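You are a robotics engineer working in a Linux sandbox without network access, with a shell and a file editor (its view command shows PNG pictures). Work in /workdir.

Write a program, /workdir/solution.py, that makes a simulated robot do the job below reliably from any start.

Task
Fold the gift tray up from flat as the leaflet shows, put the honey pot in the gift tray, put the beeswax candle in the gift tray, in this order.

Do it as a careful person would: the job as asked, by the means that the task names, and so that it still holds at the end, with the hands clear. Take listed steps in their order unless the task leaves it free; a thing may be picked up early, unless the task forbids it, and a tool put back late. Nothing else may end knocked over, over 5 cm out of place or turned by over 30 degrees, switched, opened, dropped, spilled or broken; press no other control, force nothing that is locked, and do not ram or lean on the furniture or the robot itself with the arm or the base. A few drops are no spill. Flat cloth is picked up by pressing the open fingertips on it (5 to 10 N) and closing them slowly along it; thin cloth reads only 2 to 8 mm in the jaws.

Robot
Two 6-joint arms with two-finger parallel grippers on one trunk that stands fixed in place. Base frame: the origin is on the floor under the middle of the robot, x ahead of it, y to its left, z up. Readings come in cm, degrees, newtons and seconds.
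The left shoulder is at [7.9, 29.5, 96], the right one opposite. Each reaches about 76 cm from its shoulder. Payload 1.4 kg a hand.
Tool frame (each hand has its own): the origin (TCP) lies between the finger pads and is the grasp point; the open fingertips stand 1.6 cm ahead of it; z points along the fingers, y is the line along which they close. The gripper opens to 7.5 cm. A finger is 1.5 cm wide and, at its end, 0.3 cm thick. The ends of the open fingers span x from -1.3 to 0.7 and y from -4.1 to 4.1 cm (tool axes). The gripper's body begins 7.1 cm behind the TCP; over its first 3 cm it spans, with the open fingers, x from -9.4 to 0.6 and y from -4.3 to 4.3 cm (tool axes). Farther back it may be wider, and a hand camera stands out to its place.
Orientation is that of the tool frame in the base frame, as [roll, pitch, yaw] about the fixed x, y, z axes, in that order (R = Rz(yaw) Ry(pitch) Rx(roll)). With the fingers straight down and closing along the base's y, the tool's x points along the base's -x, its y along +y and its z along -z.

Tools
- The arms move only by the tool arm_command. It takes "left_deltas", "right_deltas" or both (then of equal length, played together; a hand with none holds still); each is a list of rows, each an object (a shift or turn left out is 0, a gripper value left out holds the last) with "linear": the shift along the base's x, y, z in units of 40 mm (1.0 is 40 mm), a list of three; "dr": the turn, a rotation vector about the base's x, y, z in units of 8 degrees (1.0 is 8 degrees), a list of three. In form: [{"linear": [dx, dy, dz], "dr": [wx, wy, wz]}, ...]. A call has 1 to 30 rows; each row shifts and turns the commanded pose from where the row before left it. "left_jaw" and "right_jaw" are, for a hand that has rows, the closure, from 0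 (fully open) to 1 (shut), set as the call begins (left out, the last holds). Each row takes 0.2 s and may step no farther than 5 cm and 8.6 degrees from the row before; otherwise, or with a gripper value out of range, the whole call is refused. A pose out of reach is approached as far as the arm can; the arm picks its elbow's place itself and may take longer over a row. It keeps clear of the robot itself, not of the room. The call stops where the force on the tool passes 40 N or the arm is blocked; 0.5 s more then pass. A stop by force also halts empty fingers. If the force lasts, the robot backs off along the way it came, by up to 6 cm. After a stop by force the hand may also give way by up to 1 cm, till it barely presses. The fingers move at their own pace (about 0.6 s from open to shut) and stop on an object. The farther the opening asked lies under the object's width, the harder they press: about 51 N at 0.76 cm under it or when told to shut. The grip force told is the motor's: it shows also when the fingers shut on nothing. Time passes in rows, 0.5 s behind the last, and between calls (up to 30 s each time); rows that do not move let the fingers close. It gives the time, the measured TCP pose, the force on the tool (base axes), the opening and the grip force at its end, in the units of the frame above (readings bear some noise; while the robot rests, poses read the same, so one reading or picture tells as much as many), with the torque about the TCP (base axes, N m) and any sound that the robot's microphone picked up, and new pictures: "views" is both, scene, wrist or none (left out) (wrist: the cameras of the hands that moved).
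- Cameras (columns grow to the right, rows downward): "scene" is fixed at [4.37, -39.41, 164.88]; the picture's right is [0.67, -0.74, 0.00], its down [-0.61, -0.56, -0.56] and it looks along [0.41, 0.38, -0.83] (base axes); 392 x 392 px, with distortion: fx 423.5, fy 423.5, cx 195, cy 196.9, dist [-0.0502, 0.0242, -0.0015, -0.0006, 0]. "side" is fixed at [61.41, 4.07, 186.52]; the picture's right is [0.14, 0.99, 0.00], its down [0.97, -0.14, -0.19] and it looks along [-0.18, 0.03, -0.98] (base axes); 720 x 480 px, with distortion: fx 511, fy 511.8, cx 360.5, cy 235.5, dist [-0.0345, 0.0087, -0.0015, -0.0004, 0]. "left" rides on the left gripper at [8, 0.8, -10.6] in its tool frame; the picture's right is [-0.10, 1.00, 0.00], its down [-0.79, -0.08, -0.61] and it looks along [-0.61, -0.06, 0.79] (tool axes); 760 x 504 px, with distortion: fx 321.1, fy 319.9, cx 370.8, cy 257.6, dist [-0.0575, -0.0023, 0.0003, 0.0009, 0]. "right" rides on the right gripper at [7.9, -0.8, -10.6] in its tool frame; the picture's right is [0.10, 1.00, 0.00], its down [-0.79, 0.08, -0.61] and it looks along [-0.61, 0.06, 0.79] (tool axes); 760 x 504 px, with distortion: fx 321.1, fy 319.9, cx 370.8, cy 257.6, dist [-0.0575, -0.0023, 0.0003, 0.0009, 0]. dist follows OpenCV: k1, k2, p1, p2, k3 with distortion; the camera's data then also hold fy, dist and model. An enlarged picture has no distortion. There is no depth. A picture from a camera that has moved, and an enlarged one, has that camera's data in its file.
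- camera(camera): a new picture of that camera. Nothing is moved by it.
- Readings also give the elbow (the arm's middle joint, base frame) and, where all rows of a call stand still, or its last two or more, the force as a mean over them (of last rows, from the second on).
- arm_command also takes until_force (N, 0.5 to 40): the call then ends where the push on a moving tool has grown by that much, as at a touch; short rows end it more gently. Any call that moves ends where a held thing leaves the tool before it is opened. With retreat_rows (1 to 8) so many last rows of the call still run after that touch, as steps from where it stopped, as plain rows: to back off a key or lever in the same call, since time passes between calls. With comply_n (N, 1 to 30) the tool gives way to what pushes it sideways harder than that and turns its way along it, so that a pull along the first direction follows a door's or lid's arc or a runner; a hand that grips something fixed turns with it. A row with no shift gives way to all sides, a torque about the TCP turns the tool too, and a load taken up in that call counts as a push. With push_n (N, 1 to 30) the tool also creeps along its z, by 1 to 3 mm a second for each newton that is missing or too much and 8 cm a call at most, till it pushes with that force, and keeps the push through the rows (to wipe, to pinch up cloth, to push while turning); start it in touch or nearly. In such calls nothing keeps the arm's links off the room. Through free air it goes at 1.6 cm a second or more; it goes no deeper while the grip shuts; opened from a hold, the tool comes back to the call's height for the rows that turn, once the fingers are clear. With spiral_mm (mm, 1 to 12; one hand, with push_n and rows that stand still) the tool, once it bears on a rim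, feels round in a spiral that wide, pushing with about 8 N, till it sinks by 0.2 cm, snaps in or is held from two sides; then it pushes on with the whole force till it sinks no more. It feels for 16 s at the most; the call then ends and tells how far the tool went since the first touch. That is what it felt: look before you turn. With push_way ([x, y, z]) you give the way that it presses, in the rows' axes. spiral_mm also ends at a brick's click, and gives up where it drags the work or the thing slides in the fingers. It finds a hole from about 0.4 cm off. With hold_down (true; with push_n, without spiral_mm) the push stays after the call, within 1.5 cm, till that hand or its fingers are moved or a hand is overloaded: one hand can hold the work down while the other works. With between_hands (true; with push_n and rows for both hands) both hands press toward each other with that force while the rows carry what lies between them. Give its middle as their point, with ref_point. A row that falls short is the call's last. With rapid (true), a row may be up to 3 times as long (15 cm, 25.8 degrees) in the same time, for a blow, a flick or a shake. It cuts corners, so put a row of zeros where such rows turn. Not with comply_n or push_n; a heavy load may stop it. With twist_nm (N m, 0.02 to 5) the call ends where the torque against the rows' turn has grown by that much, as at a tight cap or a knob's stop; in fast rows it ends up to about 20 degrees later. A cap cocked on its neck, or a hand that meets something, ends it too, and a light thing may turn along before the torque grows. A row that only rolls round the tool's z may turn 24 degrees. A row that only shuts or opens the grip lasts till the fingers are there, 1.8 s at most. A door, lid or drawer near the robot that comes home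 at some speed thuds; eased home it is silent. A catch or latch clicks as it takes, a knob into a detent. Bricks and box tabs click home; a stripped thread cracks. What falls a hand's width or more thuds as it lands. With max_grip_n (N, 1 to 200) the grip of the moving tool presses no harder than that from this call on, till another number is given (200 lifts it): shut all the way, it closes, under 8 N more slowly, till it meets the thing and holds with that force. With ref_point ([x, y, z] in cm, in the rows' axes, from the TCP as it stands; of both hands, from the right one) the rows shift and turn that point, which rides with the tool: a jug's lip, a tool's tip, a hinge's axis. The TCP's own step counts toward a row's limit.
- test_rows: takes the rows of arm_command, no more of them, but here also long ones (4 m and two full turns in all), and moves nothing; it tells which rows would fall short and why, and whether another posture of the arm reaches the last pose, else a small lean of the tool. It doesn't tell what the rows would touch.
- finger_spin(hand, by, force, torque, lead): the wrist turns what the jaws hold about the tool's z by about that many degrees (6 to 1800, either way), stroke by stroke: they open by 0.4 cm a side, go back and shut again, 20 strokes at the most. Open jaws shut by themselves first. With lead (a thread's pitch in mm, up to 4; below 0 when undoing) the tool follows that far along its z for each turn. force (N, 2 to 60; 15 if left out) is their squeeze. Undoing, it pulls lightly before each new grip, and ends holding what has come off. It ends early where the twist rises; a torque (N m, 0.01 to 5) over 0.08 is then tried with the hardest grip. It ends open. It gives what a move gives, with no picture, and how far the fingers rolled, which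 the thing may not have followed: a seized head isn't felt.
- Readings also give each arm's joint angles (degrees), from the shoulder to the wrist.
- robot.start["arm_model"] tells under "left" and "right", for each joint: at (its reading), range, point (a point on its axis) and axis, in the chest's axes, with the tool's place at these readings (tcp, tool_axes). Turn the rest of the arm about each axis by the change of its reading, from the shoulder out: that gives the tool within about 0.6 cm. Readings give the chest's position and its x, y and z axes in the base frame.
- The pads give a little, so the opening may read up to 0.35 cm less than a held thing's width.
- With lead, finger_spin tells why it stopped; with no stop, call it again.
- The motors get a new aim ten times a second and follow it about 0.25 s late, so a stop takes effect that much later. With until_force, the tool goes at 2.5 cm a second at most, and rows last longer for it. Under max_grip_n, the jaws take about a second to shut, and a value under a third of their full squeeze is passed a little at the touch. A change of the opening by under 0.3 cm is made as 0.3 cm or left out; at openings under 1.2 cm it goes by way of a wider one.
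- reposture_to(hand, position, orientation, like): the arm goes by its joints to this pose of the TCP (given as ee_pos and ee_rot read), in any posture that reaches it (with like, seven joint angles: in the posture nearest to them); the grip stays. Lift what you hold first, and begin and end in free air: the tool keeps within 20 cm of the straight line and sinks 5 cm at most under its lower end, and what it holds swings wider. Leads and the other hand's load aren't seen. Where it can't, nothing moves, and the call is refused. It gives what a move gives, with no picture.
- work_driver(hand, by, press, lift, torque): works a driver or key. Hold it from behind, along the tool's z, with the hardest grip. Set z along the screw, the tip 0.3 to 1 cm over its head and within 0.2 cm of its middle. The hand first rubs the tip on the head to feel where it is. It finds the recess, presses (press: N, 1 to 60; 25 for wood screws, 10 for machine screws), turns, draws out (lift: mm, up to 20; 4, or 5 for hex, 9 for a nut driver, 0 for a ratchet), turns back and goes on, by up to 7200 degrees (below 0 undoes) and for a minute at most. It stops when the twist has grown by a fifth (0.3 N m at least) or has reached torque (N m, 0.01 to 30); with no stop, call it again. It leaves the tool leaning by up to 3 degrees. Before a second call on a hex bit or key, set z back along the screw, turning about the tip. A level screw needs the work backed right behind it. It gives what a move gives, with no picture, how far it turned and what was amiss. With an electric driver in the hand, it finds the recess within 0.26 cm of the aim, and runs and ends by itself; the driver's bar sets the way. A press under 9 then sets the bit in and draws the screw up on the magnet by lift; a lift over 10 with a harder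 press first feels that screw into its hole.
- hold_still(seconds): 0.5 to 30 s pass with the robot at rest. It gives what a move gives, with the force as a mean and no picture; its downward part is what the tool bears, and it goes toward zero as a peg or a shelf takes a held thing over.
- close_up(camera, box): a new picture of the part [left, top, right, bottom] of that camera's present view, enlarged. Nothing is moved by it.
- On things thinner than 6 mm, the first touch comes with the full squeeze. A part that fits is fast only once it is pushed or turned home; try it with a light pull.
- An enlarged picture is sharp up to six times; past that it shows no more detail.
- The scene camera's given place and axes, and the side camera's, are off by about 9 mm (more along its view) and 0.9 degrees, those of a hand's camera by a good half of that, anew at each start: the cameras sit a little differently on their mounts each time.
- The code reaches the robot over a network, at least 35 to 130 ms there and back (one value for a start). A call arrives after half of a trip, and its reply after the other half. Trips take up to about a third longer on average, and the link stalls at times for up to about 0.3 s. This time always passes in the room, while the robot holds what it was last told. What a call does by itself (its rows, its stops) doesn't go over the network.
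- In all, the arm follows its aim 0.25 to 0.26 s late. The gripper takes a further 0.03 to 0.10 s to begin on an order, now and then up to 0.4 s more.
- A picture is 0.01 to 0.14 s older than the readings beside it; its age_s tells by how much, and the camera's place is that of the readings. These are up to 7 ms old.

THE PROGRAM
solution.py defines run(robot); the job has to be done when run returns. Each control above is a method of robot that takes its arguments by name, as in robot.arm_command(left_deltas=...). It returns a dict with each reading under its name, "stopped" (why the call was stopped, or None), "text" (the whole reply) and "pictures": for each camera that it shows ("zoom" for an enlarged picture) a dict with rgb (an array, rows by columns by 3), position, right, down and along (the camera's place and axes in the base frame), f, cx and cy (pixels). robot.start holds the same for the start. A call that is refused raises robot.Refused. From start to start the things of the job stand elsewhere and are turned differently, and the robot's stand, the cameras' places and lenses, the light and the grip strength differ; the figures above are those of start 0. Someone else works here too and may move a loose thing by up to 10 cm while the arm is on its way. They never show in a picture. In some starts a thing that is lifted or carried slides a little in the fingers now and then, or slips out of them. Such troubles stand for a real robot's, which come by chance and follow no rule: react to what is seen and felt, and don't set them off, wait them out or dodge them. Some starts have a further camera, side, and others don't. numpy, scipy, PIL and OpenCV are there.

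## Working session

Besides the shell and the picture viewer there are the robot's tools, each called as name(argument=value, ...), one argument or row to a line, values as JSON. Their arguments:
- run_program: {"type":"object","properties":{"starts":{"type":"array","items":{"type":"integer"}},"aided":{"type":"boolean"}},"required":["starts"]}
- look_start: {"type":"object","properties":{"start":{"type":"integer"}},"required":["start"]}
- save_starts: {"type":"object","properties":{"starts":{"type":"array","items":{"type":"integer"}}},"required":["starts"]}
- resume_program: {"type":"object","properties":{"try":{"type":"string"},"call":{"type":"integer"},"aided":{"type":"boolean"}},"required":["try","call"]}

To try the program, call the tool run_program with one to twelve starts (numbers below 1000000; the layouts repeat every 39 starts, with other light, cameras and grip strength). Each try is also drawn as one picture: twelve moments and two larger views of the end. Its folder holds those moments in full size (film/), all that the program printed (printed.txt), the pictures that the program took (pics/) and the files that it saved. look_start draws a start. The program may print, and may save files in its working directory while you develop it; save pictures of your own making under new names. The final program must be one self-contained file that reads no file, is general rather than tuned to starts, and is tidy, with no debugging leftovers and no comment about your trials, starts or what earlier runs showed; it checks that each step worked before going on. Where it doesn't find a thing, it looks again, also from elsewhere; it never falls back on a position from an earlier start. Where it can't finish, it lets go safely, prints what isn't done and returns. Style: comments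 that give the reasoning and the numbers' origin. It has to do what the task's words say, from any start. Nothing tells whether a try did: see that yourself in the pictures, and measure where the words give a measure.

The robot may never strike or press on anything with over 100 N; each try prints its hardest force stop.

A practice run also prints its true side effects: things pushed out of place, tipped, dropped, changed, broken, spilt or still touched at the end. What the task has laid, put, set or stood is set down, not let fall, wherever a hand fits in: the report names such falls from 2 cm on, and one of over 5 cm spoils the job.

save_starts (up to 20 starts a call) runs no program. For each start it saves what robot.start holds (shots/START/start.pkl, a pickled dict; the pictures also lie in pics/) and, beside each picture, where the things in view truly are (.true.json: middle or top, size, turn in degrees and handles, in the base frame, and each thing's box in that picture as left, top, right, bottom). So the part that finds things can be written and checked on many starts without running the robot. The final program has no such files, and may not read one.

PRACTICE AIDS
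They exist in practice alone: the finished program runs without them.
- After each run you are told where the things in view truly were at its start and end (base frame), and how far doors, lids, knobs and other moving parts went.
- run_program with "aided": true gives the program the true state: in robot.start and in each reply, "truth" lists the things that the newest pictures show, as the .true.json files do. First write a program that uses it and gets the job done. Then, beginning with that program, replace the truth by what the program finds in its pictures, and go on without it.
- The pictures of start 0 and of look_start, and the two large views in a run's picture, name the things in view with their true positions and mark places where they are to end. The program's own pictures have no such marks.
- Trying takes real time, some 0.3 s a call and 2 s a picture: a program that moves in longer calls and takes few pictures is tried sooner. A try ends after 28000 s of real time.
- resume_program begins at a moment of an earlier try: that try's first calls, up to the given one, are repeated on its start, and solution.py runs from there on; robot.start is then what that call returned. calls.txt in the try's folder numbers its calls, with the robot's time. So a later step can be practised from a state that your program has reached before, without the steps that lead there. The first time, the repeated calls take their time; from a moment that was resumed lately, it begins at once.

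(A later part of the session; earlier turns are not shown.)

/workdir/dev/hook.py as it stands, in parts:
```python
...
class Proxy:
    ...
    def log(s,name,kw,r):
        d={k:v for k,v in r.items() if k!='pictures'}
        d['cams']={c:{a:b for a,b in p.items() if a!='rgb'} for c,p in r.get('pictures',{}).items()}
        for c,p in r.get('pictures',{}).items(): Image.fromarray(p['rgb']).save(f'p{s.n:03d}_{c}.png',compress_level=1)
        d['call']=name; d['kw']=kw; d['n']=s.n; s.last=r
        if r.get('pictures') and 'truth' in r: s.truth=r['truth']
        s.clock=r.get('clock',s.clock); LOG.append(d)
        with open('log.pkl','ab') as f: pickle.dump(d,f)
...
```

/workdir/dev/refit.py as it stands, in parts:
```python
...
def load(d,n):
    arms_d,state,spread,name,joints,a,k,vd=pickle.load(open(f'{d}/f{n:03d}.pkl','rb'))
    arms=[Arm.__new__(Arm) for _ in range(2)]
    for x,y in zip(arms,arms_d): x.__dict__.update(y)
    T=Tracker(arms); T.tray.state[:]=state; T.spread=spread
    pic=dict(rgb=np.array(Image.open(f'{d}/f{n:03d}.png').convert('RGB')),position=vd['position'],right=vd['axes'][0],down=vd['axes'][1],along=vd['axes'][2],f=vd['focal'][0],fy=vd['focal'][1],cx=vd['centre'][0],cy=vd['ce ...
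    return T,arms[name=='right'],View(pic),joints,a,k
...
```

run_program(
  starts=[44,65,4,17,21,31],
  aided=true,
)

```text
start 44: the program ran to its end; ended at 184 s after 197 calls; force stops 0; side effects: none; picture: runs/060_start44/film.png
truly, at the start (base frame, cm): gift tray middle [32.2, 11.4, 74.1], turned -67.0 degrees; honey pot middle [39.8, 35.5, 77.2], turned -59.0 degrees; gift tray inside top [32.6, 11.6, 74.3], turned -67.0 degrees; beeswax candle middle [39.9, -23.2, 76.7], turned -86.0 degrees; gift tray right front ear middle [29.1, -1.9, 74.1], turned to -0.0 degrees (shut 90.0, open 0.0); gift tray right wall top middle [37.9, -1.9, 74.1], turned to -0.0 degrees (shut 90.0, open 0.0); gift tray right inner wall middle [39.1, -4.6, 74.1], turned to -0.0 degrees (shut 90.0, open 0.0); gift tray right outer wall middle [36.8, 0.9, 74.1], turned to 0.0 degrees (shut 90.0, open 0.0); gift tray front wall middle [24.6, 8.1, 74.1], turned to -0.0 degrees (shut 90.0, open 0.0); gift tray right back ear middle [44.1, 4.6, 74.1], turned to -0.0 degrees (shut 90.0, open 0.0); gift tray left inner wall middle [25.3, 27.4, 74.1], turned to -0.0 degrees (shut 90.0, open 0.0); gift tray back wall middle [39.8, 14.7, 74.1], turned to -0.0 degrees (shut 90.0, open 0.0); gift tray left front ear middle [20.4, 18.3, 74.1], turned to -0.0 degrees (shut 90.0, open 0.0); gift tray left wall top middle [26.5, 24.7, 74.1], turned to -0.0 degrees (shut 90.0, open 0.0); gift tray left outer wall middle [27.7, 22.0, 74.1], turned to 0.0 degrees (shut 90.0, open 0.0); gift tray left back ear middle [35.4, 24.7, 74.1], turned to 0.0 degrees (shut 90.0, open 0.0)
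truly, at the end (base frame, cm): gift tray middle [31.2, -0.8, 74.1], turned -4.0 degrees; honey pot middle [39.8, 35.5, 77.2], turned -59.0 degrees; gift tray inside top [31.2, -0.4, 74.3], turned -4.0 degrees; beeswax candle middle [39.9, -23.2, 76.7], turned -86.0 degrees; gift tray back wall middle [31.7, 6.0, 76.5], turned to 64.1 degrees (shut 90.0, open 0.0); gift tray front wall middle [30.6, -9.1, 74.2], turned to 1.0 degrees (shut 90.0, open 0.0); gift tray left back ear middle [20.8, 6.8, 76.4], turned to 0.1 degrees (shut 90.0, open 0.0); gift tray right back ear middle [42.7, 5.1, 76.4], turned to 0.3 degrees (shut 90.0, open 0.0); gift tray right front ear middle [41.5, -9.8, 74.2], turned to 0.8 degrees (shut 90.0, open 0.0); gift tray left front ear middle [19.6, -8.1, 74.2], turned to 1.1 degrees (shut 90.0, open 0.0); gift tray left outer wall middle [19.7, 0.1, 74.2], turned to 0.3 degrees (shut 90.0, open 0.0); gift tray right outer wall middle [42.7, -1.7, 74.2], turned to 0.7 degrees (shut 90.0, open 0.0); gift tray left wall top middle [16.8, 0.3, 74.2], turned to -0.0 degrees (shut 90.0, open 0.0); gift tray right wall top middle [45.7, -1.9, 74.2], turned to -0.0 degrees (shut 90.0, open 0.0); gift tray left inner wall middle [13.8, 0.6, 74.2], turned to -0.0 degrees (shut 90.0, open 0.0); gift tray right inner wall middle [48.6, -2.2, 74.3], turned to -0.0 degrees (shut 90.0, open 0.0)
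truly, parts that move: gift tray right front ear turns from 90 (shut) to 0 (open) degrees: -0 at the start, -0.3 to 0.8 on the way, 0.8 at the end; gift tray right wall top turns from 90 (shut) to 0 (open) degrees: -0 at the start, -0 to -0 on the way, -0 at the end; gift tray right inner wall turns from 90 (shut) to 0 (open) degrees: -0 at the start, -0 to -0 on the way, -0 at the end; gift tray right outer wall turns from 90 (shut) to 0 (open) degrees: 0 at the start, -0.1 to 0.9 on the way, 0.7 at the end; gift tray front wall turns from 90 (shut) to 0 (open) degrees: -0 at the start, -0.1 to 5.4 on the way, 1 at the end; gift tray right back ear turns from 90 (shut) to 0 (open) degrees: -0 at the start, -0 to 0.3 on the way, 0.3 at the end; gift tray left inner wall turns from 90 (shut) to 0 (open) degrees: -0 at the start, -0 to -0 on the way, -0 at the end; gift tray back wall turns from 90 (shut) to 0 (open) degrees: -0 at the start, -0 to 112.7 on the way, 64.1 at the end
second_wall: no posture was found to tip the blank up
second_wall: no posture was found to tip the blank up
second_wall: no posture was found to tip the blank up
second_wall: no posture was found to tip the blank up
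second_wall: no posture was found to tip the blank up
second_wall: no posture was found to tip the blank up
GAVE UP in step 10 second_wall did not succeed

start 65: the program ran to its end; ended at 710 s after 407 calls; force stops 0; side effects: none; picture: runs/060_start65/film.png
truly, at the start (base frame, cm): gift tray middle [37.5, 0.0, 74.1], turned 90.0 degrees; honey pot middle [44.4, 38.1, 77.2], turned -116.0 degrees; gift tray inside top [37.1, 0.0, 74.3], turned 90.0 degrees; beeswax candle middle [41.9, -25.0, 76.7], turned -80.0 degrees; gift tray right inner wall middle [37.4, 17.4, 74.1], turned to -0.0 degrees (shut 90.0, open 0.0); gift tray right wall top middle [37.4, 14.4, 74.1], turned to -0.0 degrees (shut 90.0, open 0.0); gift tray right outer wall middle [37.4, 11.5, 74.1], turned to 0.0 degrees (shut 90.0, open 0.0); gift tray right back ear middle [29.3, 10.9, 74.1], turned to -0.0 degrees (shut 90.0, open 0.0); gift tray left back ear middle [29.4, -11.1, 74.1], turned to 0.0 degrees (shut 90.0, open 0.0); gift tray right front ear middle [45.6, 11.0, 74.1], turned to -0.0 degrees (shut 90.0, open 0.0); gift tray back wall middle [29.2, -0.1, 74.1], turned to -0.0 degrees (shut 90.0, open 0.0); gift tray left outer wall middle [37.6, -11.5, 74.1], turned to 0.0 degrees (shut 90.0, open 0.0); gift tray left wall top middle [37.6, -14.5, 74.1], turned to -0.0 degrees (shut 90.0, open 0.0); gift tray left inner wall middle [37.6, -17.5, 74.1], turned to -0.0 degrees (shut 90.0, open 0.0); gift tray front wall middle [45.8, 0.0, 74.1], turned to -0.0 degrees (shut 90.0, open 0.0); gift tray left front ear middle [45.7, -11.0, 74.1], turned to -0.0 degrees (shut 90.0, open 0.0)
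truly, at the end (base frame, cm): gift tray middle [34.7, 0.4, 74.1], turned -90.0 degrees; honey pot middle [34.8, 3.8, 77.5], turned -116.0 degrees; gift tray inside top [35.1, 0.4, 74.3], turned -90.0 degrees; beeswax candle middle [34.6, -3.4, 77.0], turned -79.0 degrees; gift tray right wall top middle [34.7, -8.1, 79.5], turned to 86.0 degrees (shut 90.0, open 0.0); gift tray left wall top middle [34.7, 8.9, 79.5], turned to 87.3 degrees (shut 90.0, open 0.0); gift tray right outer wall middle [34.7, -8.5, 76.8], turned to 89.5 degrees (shut 90.0, open 0.0); gift tray right inner wall middle [34.7, -7.7, 76.9], turned to 93.2 degrees (shut 90.0, open 0.0); gift tray right front ear middle [31.5, -8.1, 76.7], turned to 89.5 degrees (shut 90.0, open 0.0); gift tray left outer wall middle [34.8, 9.2, 76.8], turned to 89.5 degrees (shut 90.0, open 0.0); gift tray left inner wall middle [34.7, 8.5, 76.9], turned to 91.9 degrees (shut 90.0, open 0.0); gift tray right back ear middle [37.8, -8.1, 76.7], turned to 89.5 degrees (shut 90.0, open 0.0); gift tray left front ear middle [31.5, 8.9, 76.7], turned to 89.5 degrees (shut 90.0, open 0.0); gift tray left back ear middle [37.9, 8.9, 76.7], turned to 89.5 degrees (shut 90.0, open 0.0); gift tray front wall middle [29.0, 0.4, 76.8], turned to 89.4 degrees (shut 90.0, open 0.0); gift tray back wall middle [40.4, 0.4, 76.8], turned to 89.8 degrees (shut 90.0, open 0.0)
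truly, parts that move: gift tray right inner wall turns from 90 (shut) to 0 (open) degrees: -0 at the start, -0 to 111 on the way, 93.2 at the end; gift tray right wall top turns from 90 (shut) to 0 (open) degrees: -0 at the start, -0 to 97.7 on the way, 86 at the end; gift tray right outer wall turns from 90 (shut) to 0 (open) degrees: 0 at the start, -4.1 to 90.6 on the way, 89.5 at the end; gift tray right back ear turns from 90 (shut) to 0 (open) degrees: -0 at the start, -74.6 to 155.7 on the way, 89.5 at the end; gift tray left back ear turns from 90 (shut) to 0 (open) degrees: 0 at the start, -74.6 to 155.2 on the way, 89.5 at the end; gift tray right front ear turns from 90 (shut) to 0 (open) degrees: -0 at the start, -25.7 to 156.5 on the way, 89.5 at the end; gift tray back wall turns from 90 (shut) to 0 (open) degrees: -0 at the start, -0 to 159.8 on the way, 89.8 at the end; gift tray left outer wall turns from 90 (shut) to 0 (open) degrees: 0 at the start, -0.1 to 90.7 on the way, 89.5 at the end
finished after 20 steps

start 4: the program ran to its end; ended at 852 s after 505 calls; force stops 0; side effects: none; picture: runs/060_start4/film.png
truly, at the start (base frame, cm): gift tray middle [43.8, 6.3, 74.1], turned 67.0 degrees; honey pot middle [48.1, 33.7, 77.2], turned -61.0 degrees; gift tray inside top [43.4, 6.5, 74.3], turned 67.0 degrees; beeswax candle middle [44.6, -26.6, 76.7], turned -85.0 degrees; gift tray left inner wall middle [37.1, -9.7, 74.1], turned to -0.0 degrees (shut 90.0, open 0.0); gift tray left wall top middle [38.2, -7.0, 74.1], turned to -0.0 degrees (shut 90.0, open 0.0); gift tray left back ear middle [32.0, -0.6, 74.1], turned to 0.0 degrees (shut 90.0, open 0.0); gift tray left outer wall middle [39.3,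 -4.3, 74.1], turned to 0.0 degrees (shut 90.0, open 0.0); gift tray back wall middle [36.1, 9.6, 74.1], turned to -0.0 degrees (shut 90.0, open 0.0); gift tray left front ear middle [47.1, -6.9, 74.1], turned to -0.0 degrees (shut 90.0, open 0.0); gift tray right back ear middle [40.5, 19.6, 74.1], turned to -0.0 degrees (shut 90.0, open 0.0); gift tray right outer wall middle [48.2, 17.0, 74.1], turned to 0.0 degrees (shut 90.0, open 0.0); gift tray right wall top middle [49.4, 19.7, 74.1], turned to -0.0 degrees (shut 90.0, open 0.0); gift tray front wall middle [51.5, 3.1, 74.1], turned to -0.0 degrees (shut 90.0, open 0.0); gift tray right inner wall middle [50.5, 22.4, 74.1], turned to -0.0 degrees (shut 90.0, open 0.0); gift tray right front ear middle [55.6, 13.3, 74.1], turned to -0.0 degrees (shut 90.0, open 0.0)
truly, at the end (base frame, cm): gift tray middle [34.7, -1.0, 74.1], turned 88.0 degrees; honey pot middle [34.9, 2.3, 77.5], turned -133.0 degrees; gift tray inside top [34.3, -1.0, 74.3], turned 88.0 degrees; beeswax candle middle [34.6, -4.4, 77.0], turned -86.0 degrees; gift tray left wall top middle [34.3, -9.5, 79.5], turned to 87.5 degrees (shut 90.0, open 0.0); gift tray right wall top middle [35.1, 7.5, 79.5], turned to 88.1 degrees (shut 90.0, open 0.0); gift tray left outer wall middle [34.3, -9.8, 76.8], turned to 89.5 degrees (shut 90.0, open 0.0); gift tray left inner wall middle [34.4, -9.1, 76.9], turned to 91.7 degrees (shut 90.0, open 0.0); gift tray right outer wall middle [35.1, 7.9, 76.8], turned to 89.5 degrees (shut 90.0, open 0.0); gift tray right inner wall middle [35.1, 7.2, 76.9], turned to 91.1 degrees (shut 90.0, open 0.0); gift tray left back ear middle [31.1, -9.3, 76.7], turned to 89.5 degrees (shut 90.0, open 0.0);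 gift tray right back ear middle [31.9, 7.7, 76.7], turned to 89.5 degrees (shut 90.0, open 0.0); gift tray left front ear middle [37.5, -9.6, 76.7], turned to 89.5 degrees (shut 90.0, open 0.0); gift tray back wall middle [29.0, -0.7, 76.8], turned to 89.4 degrees (shut 90.0, open 0.0); gift tray front wall middle [40.4, -1.2, 76.8], turned to 89.4 degrees (shut 90.0, open 0.0)
truly, parts that move: gift tray left inner wall turns from 90 (shut) to 0 (open) degrees: -0 at the start, -0 to 107.9 on the way, 91.7 at the end; gift tray left wall top turns from 90 (shut) to 0 (open) degrees: -0 at the start, -0 to 99.4 on the way, 87.5 at the end; gift tray left back ear turns from 90 (shut) to 0 (open) degrees: 0 at the start, -71.9 to 156.9 on the way, 89.5 at the end; gift tray left outer wall turns from 90 (shut) to 0 (open) degrees: 0 at the start, -4.2 to 90.5 on the way, 89.5 at the end; gift tray back wall turns from 90 (shut) to 0 (open) degrees: -0 at the start, -0 to 158.9 on the way, 89.4 at the end; gift tray left front ear turns from 90 (shut) to 0 (open) degrees: -0 at the start, -47.7 to 155.2 on the way, 89.5 at the end; gift tray right back ear turns from 90 (shut) to 0 (open) degrees: -0 at the start, -71.9 to 155.5 on the way, 89.5 at the end; gift tray right outer wall turns from 90 (shut) to 0 (open) degrees: 0 at the start, 0 to 90.6 on the way, 89.5 at the end
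turn_across: the fingers missed the card
finished after 26 steps

start 17: the program ran to its end; ended at 695 s after 385 calls; force stops 0; side effects: none; picture: runs/060_start17/film.png
truly, at the start (base frame, cm): gift tray middle [46.1, 8.3, 74.1], turned 131.0 degrees; honey pot middle [52.9, 38.0, 77.2], turned -69.0 degrees; gift tray inside top [45.8, 8.1, 74.3], turned 131.0 degrees; beeswax candle middle [48.3, -18.4, 76.7], turned -106.0 degrees; gift tray right inner wall middle [34.7, 21.5, 74.1], turned to -0.0 degrees (shut 90.0, open 0.0); gift tray right wall top middle [36.6, 19.2, 74.1], turned to -0.0 degrees (shut 90.0, open 0.0); gift tray right front ear middle [45.1, 22.0, 74.1], turned to -0.0 degrees (shut 90.0, open 0.0); gift tray right outer wall middle [38.6, 17.0, 74.1], turned to 0.0 degrees (shut 90.0, open 0.0)
truly, at the end (base frame, cm): gift tray middle [34.9, 0.0, 74.1], turned -84.0 degrees; honey pot middle [34.6, 3.8, 77.5], turned -148.0 degrees; gift tray inside top [35.3, 0.1, 74.3], turned -84.0 degrees; beeswax candle middle [35.5, -3.7, 77.0], turned -27.0 degrees; gift tray right wall top middle [35.8, -8.5, 79.5], turned to 87.3 degrees (shut 90.0, open 0.0); gift tray left wall top middle [33.9, 8.5, 79.5], turned to 87.3 degrees (shut 90.0, open 0.0); gift tray right outer wall middle [35.9, -8.8, 76.8], turned to 89.5 degrees (shut 90.0, open 0.0); gift tray right front ear middle [32.6, -8.8, 76.7], turned to 89.5 degrees (shut 90.0, open 0.0); gift tray left outer wall middle [33.9, 8.8, 76.8], turned to 89.5 degrees (shut 90.0, open 0.0); gift tray right inner wall middle [35.8, -8.1, 76.9], turned to 91.9 degrees (shut 90.0, open 0.0); gift tray left inner wall middle [34.0, 8.1, 76.9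], turned to 91.9 degrees (shut 90.0, open 0.0); gift tray left back ear middle [37.1, 8.8, 76.7], turned to 89.5 degrees (shut 90.0, open 0.0); gift tray left front ear middle [30.8, 8.1, 76.7], turned to 89.5 degrees (shut 90.0, open 0.0); gift tray right back ear middle [39.0, -8.1, 76.7], turned to 89.5 degrees (shut 90.0, open 0.0); gift tray front wall middle [29.2, -0.6, 76.8], turned to 89.4 degrees (shut 90.0, open 0.0); gift tray back wall middle [40.5, 0.6, 76.8], turned to 89.4 degrees (shut 90.0, open 0.0)
truly, parts that move: gift tray right inner wall turns from 90 (shut) to 0 (open) degrees: -0 at the start, -0 to 108.1 on the way, 91.9 at the end; gift tray right wall top turns from 90 (shut) to 0 (open) degrees: -0 at the start, -0 to 99.8 on the way, 87.3 at the end; gift tray right front ear turns from 90 (shut) to 0 (open) degrees: -0 at the start, -22.8 to 157 on the way, 89.5 at the end; gift tray right outer wall turns from 90 (shut) to 0 (open) degrees: 0 at the start, -3.9 to 90.6 on the way, 89.5 at the end; gift tray right back ear turns from 90 (shut) to 0 (open) degrees: -0 at the start, -75.4 to 155 on the way, 89.5 at the end; gift tray front wall turns from 90 (shut) to 0 (open) degrees: -0 at the start, -0 to 145 on the way, 89.4 at the end; gift tray left back ear turns from 90 (shut) to 0 (open) degrees: 0 at the start, -75.4 to 138.2 on the way, 89.5 at the end; gift tray back wall turns from 90 (shut) to 0 (open) degrees: -0 at the start, -0 to 160 on the way, 89.4 at the end
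finished after 19 steps

start 21: the program ran to its end; ended at 904 s after 535 calls; force stops 1, the hardest at 40 N; side effects: none; picture: runs/060_start21/film.png
truly, at the start (base frame, cm): gift tray middle [41.9, 1.5, 74.1], turned 112.0 degrees; honey pot middle [48.3, 39.1, 77.2], turned -80.0 degrees; gift tray inside top [41.6, 1.4, 74.3], turned 112.0 degrees; beeswax candle middle [46.1, -27.7, 76.7], turned -83.0 degrees; gift tray right inner wall middle [35.5, 17.7, 74.1], turned to -0.0 degrees (shut 90.0, open 0.0); gift tray right wall top middle [36.6, 15.0, 74.1], turned to -0.0 degrees (shut 90.0, open 0.0); gift tray left back ear middle [38.4, -11.7, 74.1], turned to 0.0 degrees (shut 90.0, open 0.0); gift tray back wall middle [34.2, -1.5, 74.1], turned to -0.0 degrees (shut 90.0, open 0.0); gift tray right outer wall middle [37.7, 12.2, 74.1], turned to 0.0 degrees (shut 90.0, open 0.0); gift tray right back ear middle [30.3, 8.7, 74.1], turned to -0.0 degrees (shut 90.0, open 0.0); gift tray right front ear middle [45.5, 14.7, 74.1], turned to -0.0 degrees (shut 90.0, open 0.0); gift tray left outer wall middle [46.2, -9.2, 74.1], turned to 0.0 degrees (shut 90.0, open 0.0); gift tray left wall top middle [47.3, -11.9, 74.1], turned to -0.0 degrees (shut 90.0, open 0.0); gift tray left inner wall middle [48.4, -14.7, 74.1], turned to -0.0 degrees (shut 90.0, open 0.0); gift tray left front ear middle [53.6, -5.7, 74.1], turned to -0.0 degrees (shut 90.0, open 0.0); gift tray front wall middle [49.7, 4.6, 74.1], turned to -0.0 degrees (shut 90.0, open 0.0)
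truly, at the end (base frame, cm): gift tray middle [35.9, 0.7, 74.1], turned -90.0 degrees; honey pot middle [35.9, 4.0, 77.5], turned -100.0 degrees; gift tray inside top [36.3, 0.7, 74.3], turned -90.0 degrees; beeswax candle middle [35.9, -2.5, 77.0], turned -84.0 degrees; gift tray right wall top middle [35.8, -7.8, 79.5], turned to 85.5 degrees (shut 90.0, open 0.0); gift tray left wall top middle [35.9, 9.2, 79.5], turned to 86.8 degrees (shut 90.0, open 0.0); gift tray right outer wall middle [35.8, -8.1, 76.8], turned to 89.5 degrees (shut 90.0, open 0.0); gift tray left outer wall middle [35.9, 9.6, 76.8], turned to 89.5 degrees (shut 90.0, open 0.0); gift tray right inner wall middle [35.8, -7.4, 76.9], turned to 93.7 degrees (shut 90.0, open 0.0); gift tray left inner wall middle [35.9, 8.9, 76.9], turned to 92.4 degrees (shut 90.0, open 0.0); gift tray left front ear middle [32.7, 9.2, 76.7], turned to 89.5 degrees (shut 90.0, open 0.0); gift tray right back ear middle [39.0, -7.8, 76.7], turned to 89.5 degrees (shut 90.0, open 0.0); gift tray left back ear middle [39.1, 9.2, 76.7], turned to 89.5 degrees (shut 90.0, open 0.0); gift tray front wall middle [30.2, 0.8, 76.8], turned to 89.4 degrees (shut 90.0, open 0.0); gift tray back wall middle [41.6, 0.7, 76.8], turned to 89.4 degrees (shut 90.0, open 0.0); gift tray leaflet middle [74.1, -3.9, 87.3], turned -96.0 degrees
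truly, parts that move: gift tray right inner wall turns from 90 (shut) to 0 (open) degrees: -0 at the start, -0 to 112.1 on the way, 93.7 at the end; gift tray right wall top turns from 90 (shut) to 0 (open) degrees: -0 at the start, -0 to 97.8 on the way, 85.5 at the end; gift tray left back ear turns from 90 (shut) to 0 (open) degrees: 0 at the start, -58.4 to 155.3 on the way, 89.5 at the end; gift tray back wall turns from 90 (shut) to 0 (open) degrees: -0 at the start, -0 to 155.3 on the way, 89.4 at the end; gift tray right outer wall turns from 90 (shut) to 0 (open) degrees: 0 at the start, -4.2 to 90.6 on the way, 89.5 at the end; gift tray right back ear turns from 90 (shut) to 0 (open) degrees: -0 at the start, -58.4 to 155.4 on the way, 89.5 at the end; gift tray right front ear turns from 90 (shut) to 0 (open) degrees: -0 at the start, -30.7 to 156.6 on the way, 89.5 at the end; gift tray left outer wall turns from 90 (shut) to 0 (open) degrees: 0 at the start, -0.1 to 90.8 on the way, 89.5 at the end
first_wall: a move ended early (stopped in row 5 (left hand): the force on the tool passed its limit at 40 N (the readings are from after the stop); the commanded pose is now the measured one)
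finished after 24 steps

start 31: the program ran to its end; ended at 743 s after 430 calls; force stops 0; side effects: none; picture: runs/060_start31/film.png
truly, at the start (base frame, cm): gift tray middle [51.7, 3.1, 74.1], turned 124.0 degrees; honey pot middle [56.6, 34.2, 77.2], turned -83.0 degrees; gift tray inside top [51.4, 2.9, 74.3], turned 124.0 degrees; beeswax candle middle [59.8, -27.8, 76.7], turned -66.0 degrees; gift tray right inner wall middle [42.1, 17.6, 74.1], turned to -0.0 degrees (shut 90.0, open 0.0)
truly, at the end (base frame, cm): gift tray middle [40.1, 0.7, 74.1], turned -89.0 degrees; honey pot middle [39.9, 3.8, 77.5], turned -22.0 degrees; gift tray inside top [40.5, 0.7, 74.3], turned -89.0 degrees; beeswax candle middle [40.3, -3.1, 77.0], turned -28.0 degrees; gift tray left wall top middle [39.9, 9.2, 79.5], turned to 87.8 degrees (shut 90.0, open 0.0); gift tray right wall top middle [40.3, -7.8, 79.5], turned to 87.4 degrees (shut 90.0, open 0.0); gift tray left outer wall middle [39.9, 9.5, 76.8], turned to 89.5 degrees (shut 90.0, open 0.0); gift tray left inner wall middle [39.9, 8.8, 76.9], turned to 91.4 degrees (shut 90.0, open 0.0); gift tray right outer wall middle [40.3, -8.2, 76.8], turned to 89.5 degrees (shut 90.0, open 0.0); gift tray left front ear middle [36.7, 9.1, 76.7], turned to 89.5 degrees (shut 90.0, open 0.0); gift tray right inner wall middle [40.3, -7.4, 76.9], turned to 91.9 degrees (shut 90.0, open 0.0); gift tray right front ear middle [37.1, -7.9, 76.7], turned to 89.5 degrees (shut 90.0, open 0.0); gift tray left back ear middle [43.1, 9.3, 76.7], turned to 89.5 degrees (shut 90.0, open 0.0); gift tray right back ear middle [43.5, -7.7, 76.7], turned to 89.5 degrees (shut 90.0, open 0.0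); gift tray front wall middle [34.4, 0.6, 76.8], turned to 89.4 degrees (shut 90.0, open 0.0); gift tray back wall middle [45.7, 0.8, 76.8], turned to 89.4 degrees (shut 90.0, open 0.0)
truly, parts that move: gift tray right inner wall turns from 90 (shut) to 0 (open) degrees: -0 at the start, -0 to 109.6 on the way, 91.9 at the end; gift tray right wall top turns from 90 (shut) to 0 (open) degrees: -0 at the start, -0 to 99.4 on the way, 87.4 at the end; gift tray right outer wall turns from 90 (shut) to 0 (open) degrees: 0 at the start, -3.8 to 90.6 on the way, 89.5 at the end; gift tray right front ear turns from 90 (shut) to 0 (open) degrees: -0 at the start, -27.9 to 155.9 on the way, 89.5 at the end; gift tray right back ear turns from 90 (shut) to 0 (open) degrees: -0 at the start, -52.2 to 155.1 on the way, 89.5 at the end; gift tray left back ear turns from 90 (shut) to 0 (open) degrees: 0 at the start, -52.2 to 152.4 on the way, 89.5 at the end; gift tray back wall turns from 90 (shut) to 0 (open) degrees: -0 at the start, -0 to 153.5 on the way, 89.4 at the end; gift tray left inner wall turns from 90 (shut) to 0 (open) degrees: -0 at the start, -0.1 to 111.9 on the way, 91.4 at the end
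first_wall: the wall's edge was not seen
fold_ear: a move ended early (left hand out of reach, approached as far as the arm can)
finished after 21 steps
```

```bash
cd /workdir; ./sum.sh 060 | cut -c1-190
```

```text
## 060_start17
0@0 survey  (46.4,8.5) y-49.1
1@14 slide  (43.0,2.3) y-18.0
2@28 slide  (37.7,0.3) y-0.7
3@46 first_wall   W63/1 | W64/1
4@67 second_wall -1  W63/63 | W63/64
5@93 turn_across  (35.8,0.4) y90.1 W62/60 | W63/62
6@106 set_wall -1  W62/92 E0/0/-41/-42 | W63/93 E1/0/-40/-40
7@129 set_wall 1  W86/92 E-12/-8/-41/-41 | W86/93 E-10/-9/-40/-40
8@152 fold_ear 1 1  E89/-8/-41/-40 | E91/-9/-40/-40
9@170 fold_ear 1 -1  E89/-7/80/-40 | E91/-9/80/-40
10@188 fold_ear -1 1  E89/91/80/-42 | E91/91/80/-40
11@206 fold_ear -1 -1  E89/90/79/87 | E91/91/80/90
12@224 raise_end 1  E89/90/81/87 O33/0/0/0/0/3 | E90/91/80/90 O32/1/1/0/0/0
13@240 raise_end -1  E88/91/81/88 O32/1/0/33/0/2 | E89/90/80/89 O32/1/1/33/1/1
14@256 straighten -1 
15@269 roll_end 1 (left) click (35.3,-0.3) y97.2 W88/87 O89/90/90/33/1/3 | W88/88 O89/87/92/32/1/1
16@307 roll_end -1 click (35.2,-0.1) y95.9 W89/89 O89/90/90/89/90/90 | W89/89 O90/87/92/90/87/92
17@343 put_in honey pot 
18@364 put_in beeswax candle 
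FINISHED
## 060_start21
0@0 survey  (41.3,1.2) y-68.4
1@14 slide  (35.5,0.2) y-19.2
2@32 slide  (32.1,0.1) y-5.6
3@50 first_wall  [stopped=stopped in row 5 (left hand): the force on the tool] **a move ended early (stopped in row 5 (left hand): the force on the tool passed its limit at 40 N (the reading
4@68 slide  (31.8,0.1) y-2.4
5@82 first_wall   W63/1 | W64/1
6@105 second_wall -1  W63/63 | W63/64
7@131 turn_across  (33.0,0.3) y44.3 W63/62 | W64/64
8@144 turn_across  (35.1,0.3) y90.1 W61/61 | W62/63
9@157 set_wall 1  W87/61 E-12/-12/0/0 | W87/63 E-13/-13/1/0
10@180 set_wall -1  W87/88 E-14/-12/-30/-31 | W87/90 E-13/-13/-28/-29
11@203 fold_ear 1 1  E88/-11/-30/-31 | E90/-13/-28/-29
12@221 fold_ear 1 -1  E88/-11/90/-31 | E90/-13/90/-29
13@239 fold_ear -1 1  E89/91/90/-31 | E90/91/90/-29
14@257 fold_ear -1 -1  E88/91/90/87 | E90/91/90/90
15@275 raise_end 1  E89/90/90/87 O32/1/2/0/1/1 | E89/90/89/90 O32/1/1/0/0/0
16@291 raise_end -1  E88/91/90/88 O31/2/2/33/1/1 | E89/90/89/89 O32/1/1/33/1/1
17@307 roll_end 1 (35.1,0.4) y89.4 W82/88 O49/42/69/33/1/1 | W82/89 O52/45/67/33/1/1
18@352 straighten 1 
19@365 roll_end 1 (35.2,0.1) y88.3 W85/86 O90/70/110/32/1/1 | W85/88 O90/73/106/32/1/1
20@407 roll_end 1 click (35.3,0.1) y88.4 W88/88 O90/90/90/31/2/2 | W88/88 O89/87/92/32/1/1
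21@454 roll_end -1 (left) click (35.4,0.2) y89.5 W89/89 O89/90/90/89/90/90 | W89/89 O90/87/92/90/86/94
22@493 put_in honey pot 
23@514 put_in beeswax candle 
FINISHED
## 060_start31
0@0 survey  (52.4,2.6) y-57.0
1@14 slide  (48.9,1.0) y-21.4
2@28 slide  (42.8,0.1) y-1.5
3@50 first_wall  **the wall's edge was not seen first_wall:1376 scoop:1320**  W-1/1 |
4@67 slide  (42.9,0.3) y2.1
5@81 first_wall   W63/2 | W64/1
6@102 second_wall -1  W62/63 | W63/64
7@128 turn_across  (41.7,0.4) y45.1 W62/62 | W62/63
8@141 turn_across  (40.8,0.1) y90.0 W61/62 | W62/63
9@154 set_wall 1  W86/61 E-12/-10/0/0 | W86/63 E-12/-12/1/0
10@177 set_wall -1  W86/87 E-13/-10/-28/-29 | W86/89 E-12/-12/-26/-27
11@200 fold_ear 1 1 [left hand out of reach, approached as far as the arm can=ro] [left hand out of reach, approached as far as the arm can=ro] **a move ended early (left hand out of reach, 
12@224 fold_ear 1 -1  E89/-10/88/-28 | E90/-12/88/-27
13@242 fold_ear -1 1  E89/89/88/-29 | E90/90/88/-27
14@260 fold_ear -1 -1  E89/90/88/87 | E90/90/88/90
15@278 raise_end 1  E89/89/88/88 O33/2/2/0/1/2 | E90/90/88/90 O33/1/1/0/0/0
16@294 raise_end -1  E89/90/88/87 O32/3/2/32/1/2 | E90/90/88/89 O33/1/1/33/1/1
17@310 roll_end 1 click (40.6,-0.3) y89.8 W88/88 O89/90/90/32/2/2 | W88/88 O89/88/91/33/1/1
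18@352 roll_end -1 click (40.6,-0.3) y90.2 W89/89 O89/90/90/89/90/90 | W89/89 O90/88/91/90/87/92
19@388 put_in honey pot 
20@409 put_in beeswax candle 
FINISHED
## 060_start4
0@0 survey  (43.9,6.9) y68.3
1@14 slide  (39.0,0.3) y28.0
2@28 slide  (34.8,-0.7) y14.5
3@42 slide  (32.8,0.3) y2.8
4@64 first_wall   W63/0 | W64/1
5@85 second_wall -1  W62/65 | W63/64
6@111 turn_across  (33.3,0.3) y45.6 W62/62 | W63/64
7@124 turn_across  **the fingers missed the card turn_across:1453 take:1385 pinch:1278** (35.8,-4.5) y46.3 W54/61 | W54/63
8@144 turn_across  (35.8,-2.2) y67.7 W53/58 | W54/61
9@158 turn_across  (35.5,-1.7) y78.6 W51/59 | W53/61
10@171 set_wall 1  W72/58 E-1/-6/1/0 | W73/61 E-1/-5/0/1
11@194 set_wall -1  W72/77 E-1/-6/-2/-2 | W73/79 E-1/-4/-1/-1
12@217 turn_across  (34.7,-0.1) y89.3 W71/76 | W73/78
13@230 set_wall 1  W92/77 E-37/-34/-1/-2 | W94/78 E-38/-38/-1/-1
14@253 set_wall -1  W92/88 E-36/-34/-18/-25 | W93/90 E-38/-38/-16/-24
15@276 fold_ear 1 1  E88/-36/-18/-25 | E90/-38/-16/-24
16@295 fold_ear 1 -1  E88/-37/89/-25 | E90/-38/89/-24
17@313 fold_ear -1 1  E88/91/88/-25 | E90/91/89/-24
18@331 fold_ear -1 -1  E88/91/89/87 | E90/91/89/90
19@349 raise_end 1  E89/91/89/87 O32/1/1/0/1/0 | E89/91/89/90 O32/1/1/0/0/0
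20@365 raise_end -1  E88/91/88/87 O32/2/2/32/1/0 | E89/90/89/89 O32/1/1/32/1/1
21@381 roll_end 1 click (34.9,-0.7) y87.4 W88/88 O89/90/90/31/2/1 | W88/88 O89/88/91/32/1/1
22@417 roll_end -1 click (34.8,-0.5) y88.3 W89/89 O89/90/90/89/90/90 | W89/89 O90/88/91/90/88/92
23@454 put_in honey pot 
24@463 put_in honey pot 
25@484 put_in beeswax candle 
FINISHED
## 060_start44
0@0 survey  (31.3,11.4) y-66.7
1@14 slide  (30.3,0.9) y-23.1
2@28 slide  (30.4,-0.5) y-8.4
3@42 slide  (30.8,-0.3) y-3.7
4@56 first_wall   W63/1 | W64/1
5@104 second_wall -1 **no posture was found to tip the blank up second_wall:1399 choose:1924 choose:1013**  W63/1 | W64/1
6@120 second_wall -1 **no posture was found to tip the blank up second_wall:1399 choose:1924 choose:1013**  W63/1 | W64/1
7@136 second_wall -1 **no posture was found to tip the blank up second_wall:1399 choose:1924 choose:1013**  W63/1 | W64/1
8@152 second_wall -1 **no posture was found to tip the blank up second_wall:1399 choose:1924 choose:1013**  W63/1 | W64/1
9@167 second_wall -1 **no posture was found to tip the blank up second_wall:1399 choose:1924 choose:1013**  W63/1 | W64/1
10@182 second_wall -1 **no posture was found to tip the blank up second_wall:1399 choose:1924 choose:1013**  W63/1 | W64/1
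 <run_path>.Failed: second_wall did not succeed
## 060_start65
0@0 survey  (38.2,0.3) y-89.3
1@14 slide  (32.9,0.9) y-47.2
2@28 slide  (30.7,-0.3) y-11.4
3@42 slide  (31.0,-0.2) y-4.2
4@56 first_wall   W63/1 | W64/1
5@86 second_wall -1  W63/63 | W63/64
6@112 turn_across  (32.2,0.3) y43.2 W63/62 | W64/64
7@125 turn_across  (35.0,0.1) y89.4 W61/61 | W63/63
8@141 set_wall -1  W62/91 E-1/0/-40/-41 | W63/93 E0/0/-39/-39
9@164 set_wall 1  W86/91 E-12/-9/-40/-41 | W86/93 E-10/-11/-39/-39
10@187 fold_ear 1 1  E88/-10/-40/-41 | E91/-11/-39/-39
11@205 fold_ear 1 -1  E89/-9/90/-41 | E91/-11/90/-39
12@223 fold_ear -1 1  E88/90/90/-41 | E90/91/90/-39
13@241 fold_ear -1 -1  E88/91/90/87 | E90/91/90/90
14@259 raise_end 1  E89/90/89/87 O32/1/2/0/0/1 | E90/91/89/90 O32/1/1/0/1/0
15@275 raise_end -1  E88/91/89/88 O31/2/2/32/1/2 | E90/90/89/89 O32/1/1/32/1/1
16@291 roll_end 1 click (35.5,0.4) y89.1 W89/88 O90/90/90/32/1/2 | W88/90 O90/87/92/32/1/1
17@328 roll_end -1 click (35.5,0.6) y90.4 W89/89 O89/90/90/89/90/90 | W89/90 O90/87/92/90/86/93
18@365 put_in honey pot 
19@386 put_in beeswax candle 
FINISHED
```

```bash
cd /workdir && sed -n '/=== step 4 /,/=== step 6 /p' runs/060_start44/out.txt | grep -v ' fit' | grep -v 'review\|notice' | cut -c1-150 | uniq -c | cut -c5-; python3 - <<'EOF'
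import pickle
L=[]
with open('/workdir/runs/060_start44/log.pkl','rb') as h:
    while True:
        try: L.append(pickle.load(h))
        except EOFError: break
for d in L[105:112]:
    if d['call']=='test_rows': print(d['n'],len(d['kw']['left_deltas']),d['text'][:420])
EOF
```

```text
  1 === step 4 call 56 t73
  1 >>> first_wall []
  1    test right (row 5: the arm would meet the robot's body; short by 9.4 cm and 0.0 d
  1    test right (row 5: the arm would meet the robot's body; short by 9.3 cm and 0.0 d
  1    test right (row 5: the arm would meet the robot's body; short by 9.2 cm and 0.0 d
  1    test right (row 5: the arm would meet the robot's body; short by 9.1 cm and 0.0 d
  1    test left  (row 7: the arm would meet the robot's body; short by 7.8 cm and 0.0 d
  1    test right (row 6: the arm would meet the robot's body; short by 3.1 cm and 1.0 d
  1    test right (row 6: the arm would meet the robot's body; short by 2.3 cm and 1.0 d
  1    test right (row 6: the arm would meet the robot's body; short by 3.1 cm and 1.0 d
  1    test right (row 6: the arm would meet the robot's body; short by 2.3 cm and 1.0 d
  1    test right (row 5: the arm would meet the robot's body; short by 9.3 cm and 0.0 d
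  1    test right (row 5: the arm would meet the robot's body; short by 9.1 cm and 0.0 d
  1    test right (row 6: the arm would meet the robot's body; short by 2.4 cm and 1.0 d
  1    test right (row 6: the arm would meet the robot's body; short by 1.6 cm and 1.0 d
  1    test right (row 6: the arm would meet the robot's body; short by 2.4 cm and 1.0 d
  1    test right (row 6: the arm would meet the robot's body; short by 1.5 cm and 1.0 d
  1    test right (row 6: the arm would meet the robot's body; short by 1.4 cm and 1.0 d
  1    test right (row 5: the arm would meet the robot's body; short by 1.4 cm and 1.0 d
  1    test right (row 6: the arm would meet the robot's body; short by 0.5 cm and 0.0 d
  1    test right (row 5: the arm would meet the robot's body; short by 0.5 cm and 0.0 d
  1    test right (row 6: the arm would meet the robot's body; short by 1.9 cm and 1.0 d
  1    test right (row 6: the arm would meet the robot's body; short by 0.9 cm and 0.0 d
  1    test right (row 6: the arm would meet the robot's body; short by 1.9 cm and 1.0 d
  1    test right (row 5: the arm would meet the robot's body; short by 0.9 cm and 0.0 d
  1    test right (row 5: the arm would meet the robot's body; short by 9.2 cm and 0.0 d
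  1    test right (row 4: the arm would meet the robot's body; short by 9.1 cm and 0.0 d
  1    choose seesaw the blank 288 best 2.2 took 1.5 [('wall', 1), 1.2] l cam176 tilt22 way-94 r cam168 tilt35 way90
  1 83 t80 first_wall:1367 l 34.6,10.8,6.1 off -0.2,-0.1,-0.1 1° gap 5.55
  1 83 t80 first_wall:1367 r 18.6,-1.8,3.6 off -0.5,-0.0,0.0 1° gap 0.0
  1 86 t82 first_wall:1370 l 34.6,10.8,3.1 off -0.3,-0.1,-0.1 1° gap 5.55
  1 86 t82 first_wall:1370 r 15.1,-1.8,0.6 off 0.1,-0.2,0.2 1° gap 0.0
  1 87 t84 tip:1374 r 15.1,-1.8,0.4 off 0.1,-0.2,0.2 1° gap 0.0 F [ 0.  0. -3.]
  1 89 t86 tip:1374 r 15.1,-1.8,0.4 off 0.1,-0.2,0.1 1° gap 0.0 F [ 0.  0. -4.]
  1 91 t88 scoop:1323 l 33.9,6.3,3.1 off -0.4,0.1,-0.3 1° gap 5.55
  1 92 t90 first_wall:1377 r 18.6,-1.8,3.6 off -0.4,-0.2,-0.4 1° gap 0.0
  1 93 t93 first_wall:1378 r 30.0,-14.3,20.6 off 0.1,-0.1,0.2 1° gap 0.0
  1 94 t95 stand_up:1330 l 33.9,6.3,3.1 off -0.2,-0.1,0.1 1° gap 0.21
  1 96 t97 stand_up:1338 r 30.0,-21.7,30.4 off -0.1,0.2,-0.2 1° gap 0.0
  1 97 t101 swing:1264 l 33.5,3.1,2.5 off -0.1,-0.8,0.5 2° gap 0.21
  1 99 t108 swing:1264 l 33.6,5.2,2.6 off -0.0,0.2,0.4 1° gap 0.21
  1 100 t109 let_go:1281 l 33.6,5.2,2.6 off 0.1,0.0,0.4 1° gap 3.0
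  1 101 t111 let_go:1282 l 33.7,6.9,6.8 off 0.2,-0.2,-0.2 0° gap 3.0
  1 <<< (30.5,-1.1,-0.0) y-3.9 W63/1 E3/1/0/0 O0/0/1/2/-1/0 | T (31.2,-0.8,0.0) y-4.0 W64/1 E0/0/1/1 O1/0/0/0/0/0 edge 17.0
  1 === step 5 call 104 t113
  1 >>> second_wall [-1]
  1    test right (row 7: the arm would meet the robot's body; short by 2.9 cm and 0.0 d
  1    test right (row 5: the arm would meet the robot's body; short by 1.5 cm and 0.0 d
  1    test right (row 4: the arm would meet the robot's body; short by 0.7 cm and 0.0 d
  1    test right (row 7: the arm would meet the robot's body; short by 0.6 cm and 0.0 d
  1    test right (row 5: the arm would meet the robot's body; short by 1.2 cm and 0.0 d
  1    test right (row 4: the arm would meet the robot's body; short by 0.4 cm and 0.0 d
  1 FAILED no posture was found to tip the blank up second_wall:1399 choose:1924 choose:1013
  1 111 t117 back_off:1800 l 30.0,12.9,20.6 off 0.1,-0.1,0.1 0° gap 5.01
  1 113 t120 back_off:1808 l 30.1,26.0,23.2 off 0.2,-0.1,-0.0 1° gap 5.01
  1 115 t123 back_off:1808 r 29.8,-26.0,22.9 off -0.1,0.2,-0.1 1° gap 0.0
  1 <<< (30.5,-1.2,-0.0) y-3.9 W63/1 E5/2/1/-1 O0/1/2/2/-1/0 | T (31.2,-0.8,0.0) y-4.0 W64/1 E0/0/1/1 O1/0/0/0/0/0 edge 17.0
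  1 === step 6 call 120 t127
105 16 right hand would fall short: row 7, 8, 9, 10, 11, 12, 13, 14, 16 (row 7: the arm would meet the robot's body; short by 2.9 cm and 0.0 degrees; no clear posture reaches the last pose from here; it does with the tool turned by [-12.0, 4.0, -7.0] degrees about the base axes)
106 14 right hand would fall short: row 5, 6, 7, 8, 9, 10, 11, 12 (row 5: the arm would meet the robot's body; short by 1.5 cm and 0.0 degrees; another posture of the arm reaches the last pose)
107 13 right hand would fall short: row 4, 5, 6, 7, 8, 9, 10 (row 4: the arm would meet the robot's body; short by 0.7 cm and 0.0 degrees; another posture of the arm reaches the last pose)
108 16 right hand would fall short: row 7, 16 (row 7: the arm would meet the robot's body; short by 0.6 cm and 0.0 degrees; no clear posture reaches the last pose from here; it does with the tool turned by [-12.0, 4.0, -7.0] degrees about the base axes)
109 14 right hand would fall short: row 5, 6, 7, 8, 9, 10, 11 (row 5: the arm would meet the robot's body; short by 1.2 cm and 0.0 degrees; another posture of the arm reaches the last pose)
110 13 right hand would fall short: row 4, 5, 6, 7, 8, 9, 10 (row 4: the arm would meet the robot's body; short by 0.4 cm and 0.0 degrees; another posture of the arm reaches the last pose)
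```

```bash
cd /workdir && sed -n '/=== step 3 /,/=== step 4 /p' runs/060_start21/out.txt | grep -v 'review\|notice' | cut -c1-190; sed -n '/=== step 3 /,/=== step 4 /p' runs/060_start31/out.txt | grep -v 'review\|notice' | cut -c1-190 | head -20; grep -h "choose seesaw" runs/060*/out.txt
```

```text
=== step 3 call 50 t58
>>> first_wall []
   choose seesaw the blank 288 best 2.2 took 2.2 [('wall', 1), 2.6] l cam174 tilt22 way-96 r cam168 tilt35 way90
52 t63 first_wall:1367 l 36.2,11.1,6.1 off -0.3,-0.0,0.1 1° gap 5.54
52 t63 first_wall:1367 r 22.5,-1.2,3.5 off -0.3,-0.4,-0.4 1° gap 0.0
54 fit28 l ok 127/169 m2 (32.1,0.1,-0.0) y-5.5 E1/1/1/2 O0/0/1/0/0/0
54 fit29 r ok 109/128 m12 (31.9,0.1,0.0) y-5.7 E1/2/1/1 O0/0/1/3/-1/-2
55 t66 first_wall:1370 l 36.2,11.1,3.1 off -0.4,-0.0,-0.1 1° gap 5.54
55 t66 first_wall:1370 r 19.0,-1.2,0.5 off -0.1,-0.5,-0.3 1° gap 0.0
56 t67 tip:1374 r 19.0,-1.2,-0.0 off -0.1,-0.5,-0.0 1° gap 0.0 F [ 0.  0. -2.]
   !! 58 ['stopped=stopped in row 5 (left hand): the force on the tool passed its limit at 40 N (the readings are from after the stop); the commanded pose is now the measured one']
58 t69 scoop:1323 l 35.6,9.3,2.7 off 0.0,0.0,0.0 0° gap 5.54
FAILED a move ended early (stopped in row 5 (left hand): the force on the tool passed its limit at 40 N (the readings are from after the stop); the commanded pose is now the measured one) fi
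59 t70 back_off:1800 l 35.6,9.3,2.7 off -0.0,-0.3,0.8 2° gap 7.49
61 t75 back_off:1808 l 35.8,26.0,14.0 off 0.1,0.2,-0.2 1° gap 7.49
63 t81 back_off:1808 r 19.7,-26.0,14.0 off -0.2,0.1,-0.1 0° gap 0.0
68 fit30 l ok 183/210 m1 (31.6,-0.2,0.0) y-7.1 W-1/1 E2/1/1/1 O0/0/1/3/-1/-2 | T (32.4,0.4,0.1) y-7.0 O0/0/0/-1/0/0
68 fit31 r ok 161/181 m2 (31.7,-0.2,-0.0) y-7.0 W0/1 E1/2/1/1 O0/0/1/3/-1/-2
<<< (31.7,-0.2,-0.0) y-7.0 W0/1 E1/2/1/1 O0/0/1/3/-1/-2 | T (32.4,0.4,0.1) y-7.0 O0/0/0/-1/0/0 edge 22.3
=== step 4 call 68 t86
=== step 3 call 50 t56
>>> first_wall []
   choose seesaw the blank 288 best 2.2 took 2.2 [('wall', 1), 2.6] l cam-169 tilt37 way-35 r cam166 tilt25 way73
52 t62 first_wall:1367 l 49.2,11.6,6.3 off -0.3,-0.0,-0.4 1° gap 5.54
52 t62 first_wall:1367 r 33.9,-2.1,3.5 off 0.0,-0.0,0.0 0° gap 0.0
54 fit27 l ok 94/134 m4 (42.8,0.1,-0.0) y-1.4 W-1/0 E1/1/1/-2 O0/0/1/1/0/0
54 fit28 r ok 112/136 m13 (42.6,0.1,0.0) y-1.3 E1/2/1/0 O0/0/1/2/0/0
55 t64 first_wall:1370 l 49.2,11.6,3.3 off -0.0,-0.1,0.1 0° gap 5.54
55 t64 first_wall:1370 r 30.4,-2.1,0.5 off -0.1,-0.3,-0.2 0° gap 0.0
56 t66 tip:1374 r 30.4,-2.1,-0.0 off -0.1,-0.2,0.0 0° gap 0.0 F [ 0.  0. -2.]
FAILED the wall's edge was not seen first_wall:1376 scoop:1320
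58 t68 back_off:1800 l 49.2,11.6,3.3 off -0.0,-0.1,0.2 0° gap 7.48
60 t73 back_off:1808 l 47.8,26.0,14.0 off 0.3,0.2,-0.0 1° gap 7.5
62 t79 back_off:1808 r 31.0,-26.0,14.0 off -0.1,-0.0,-0.1 1° gap 0.0
67 fit29 l ok 174/205 m17 (42.9,1.9,-0.0) y10.5 W-2/1 E1/2/2/1 O0/0/1/2/0/0 | T (42.3,3.1,0.1) y12.0 E1/0/1/1 O0/0/0/-1/0/0
67 fit30 r ok 180/217 m3 (43.0,2.1,-0.0) y10.7 W-1/1 E1/2/2/0 O0/0/1/2/0/0
<<< (43.0,2.1,-0.0) y10.7 W-1/1 E1/2/2/0 O0/0/1/2/0/0 | T (42.3,3.1,0.1) y12.0 E1/0/1/1 O0/0/0/-1/0/0 edge 33.6
=== step 4 call 67 t83
   choose seesaw the blank 288 best 2.2 took 2.2 [('wall', 1), 2.6] l cam-175 tilt27 way-55 r cam167 tilt31 way86
   choose seesaw the blank 288 best 2.2 took 2.2 [('wall', 1), 2.6] l cam174 tilt22 way-96 r cam168 tilt35 way90
   choose seesaw the blank 288 best 2.2 took 2.2 [('wall', 1), 2.6] l cam178 tilt22 way-93 r cam168 tilt35 way90
   choose seesaw the blank 288 best 2.2 took 2.2 [('wall', 1), 2.6] l cam-169 tilt37 way-35 r cam166 tilt25 way73
   choose seesaw the blank 288 best 2.2 took 2.2 [('wall', 1), 2.6] l cam-166 tilt37 way-31 r cam166 tilt25 way73
   choose seesaw the blank 288 best 2.2 took 2.2 [('wall', 1), 2.6] l cam-177 tilt22 way-87 r cam167 tilt32 way86
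   choose seesaw the blank 288 best 2.2 took 1.5 [('wall', 1), 1.2] l cam176 tilt22 way-94 r cam168 tilt35 way90
   choose seesaw the blank 288 best 2.2 took 2.1 [('wall', 1), 1.9] l cam176 tilt22 way-94 r cam166 tilt28 way81
```

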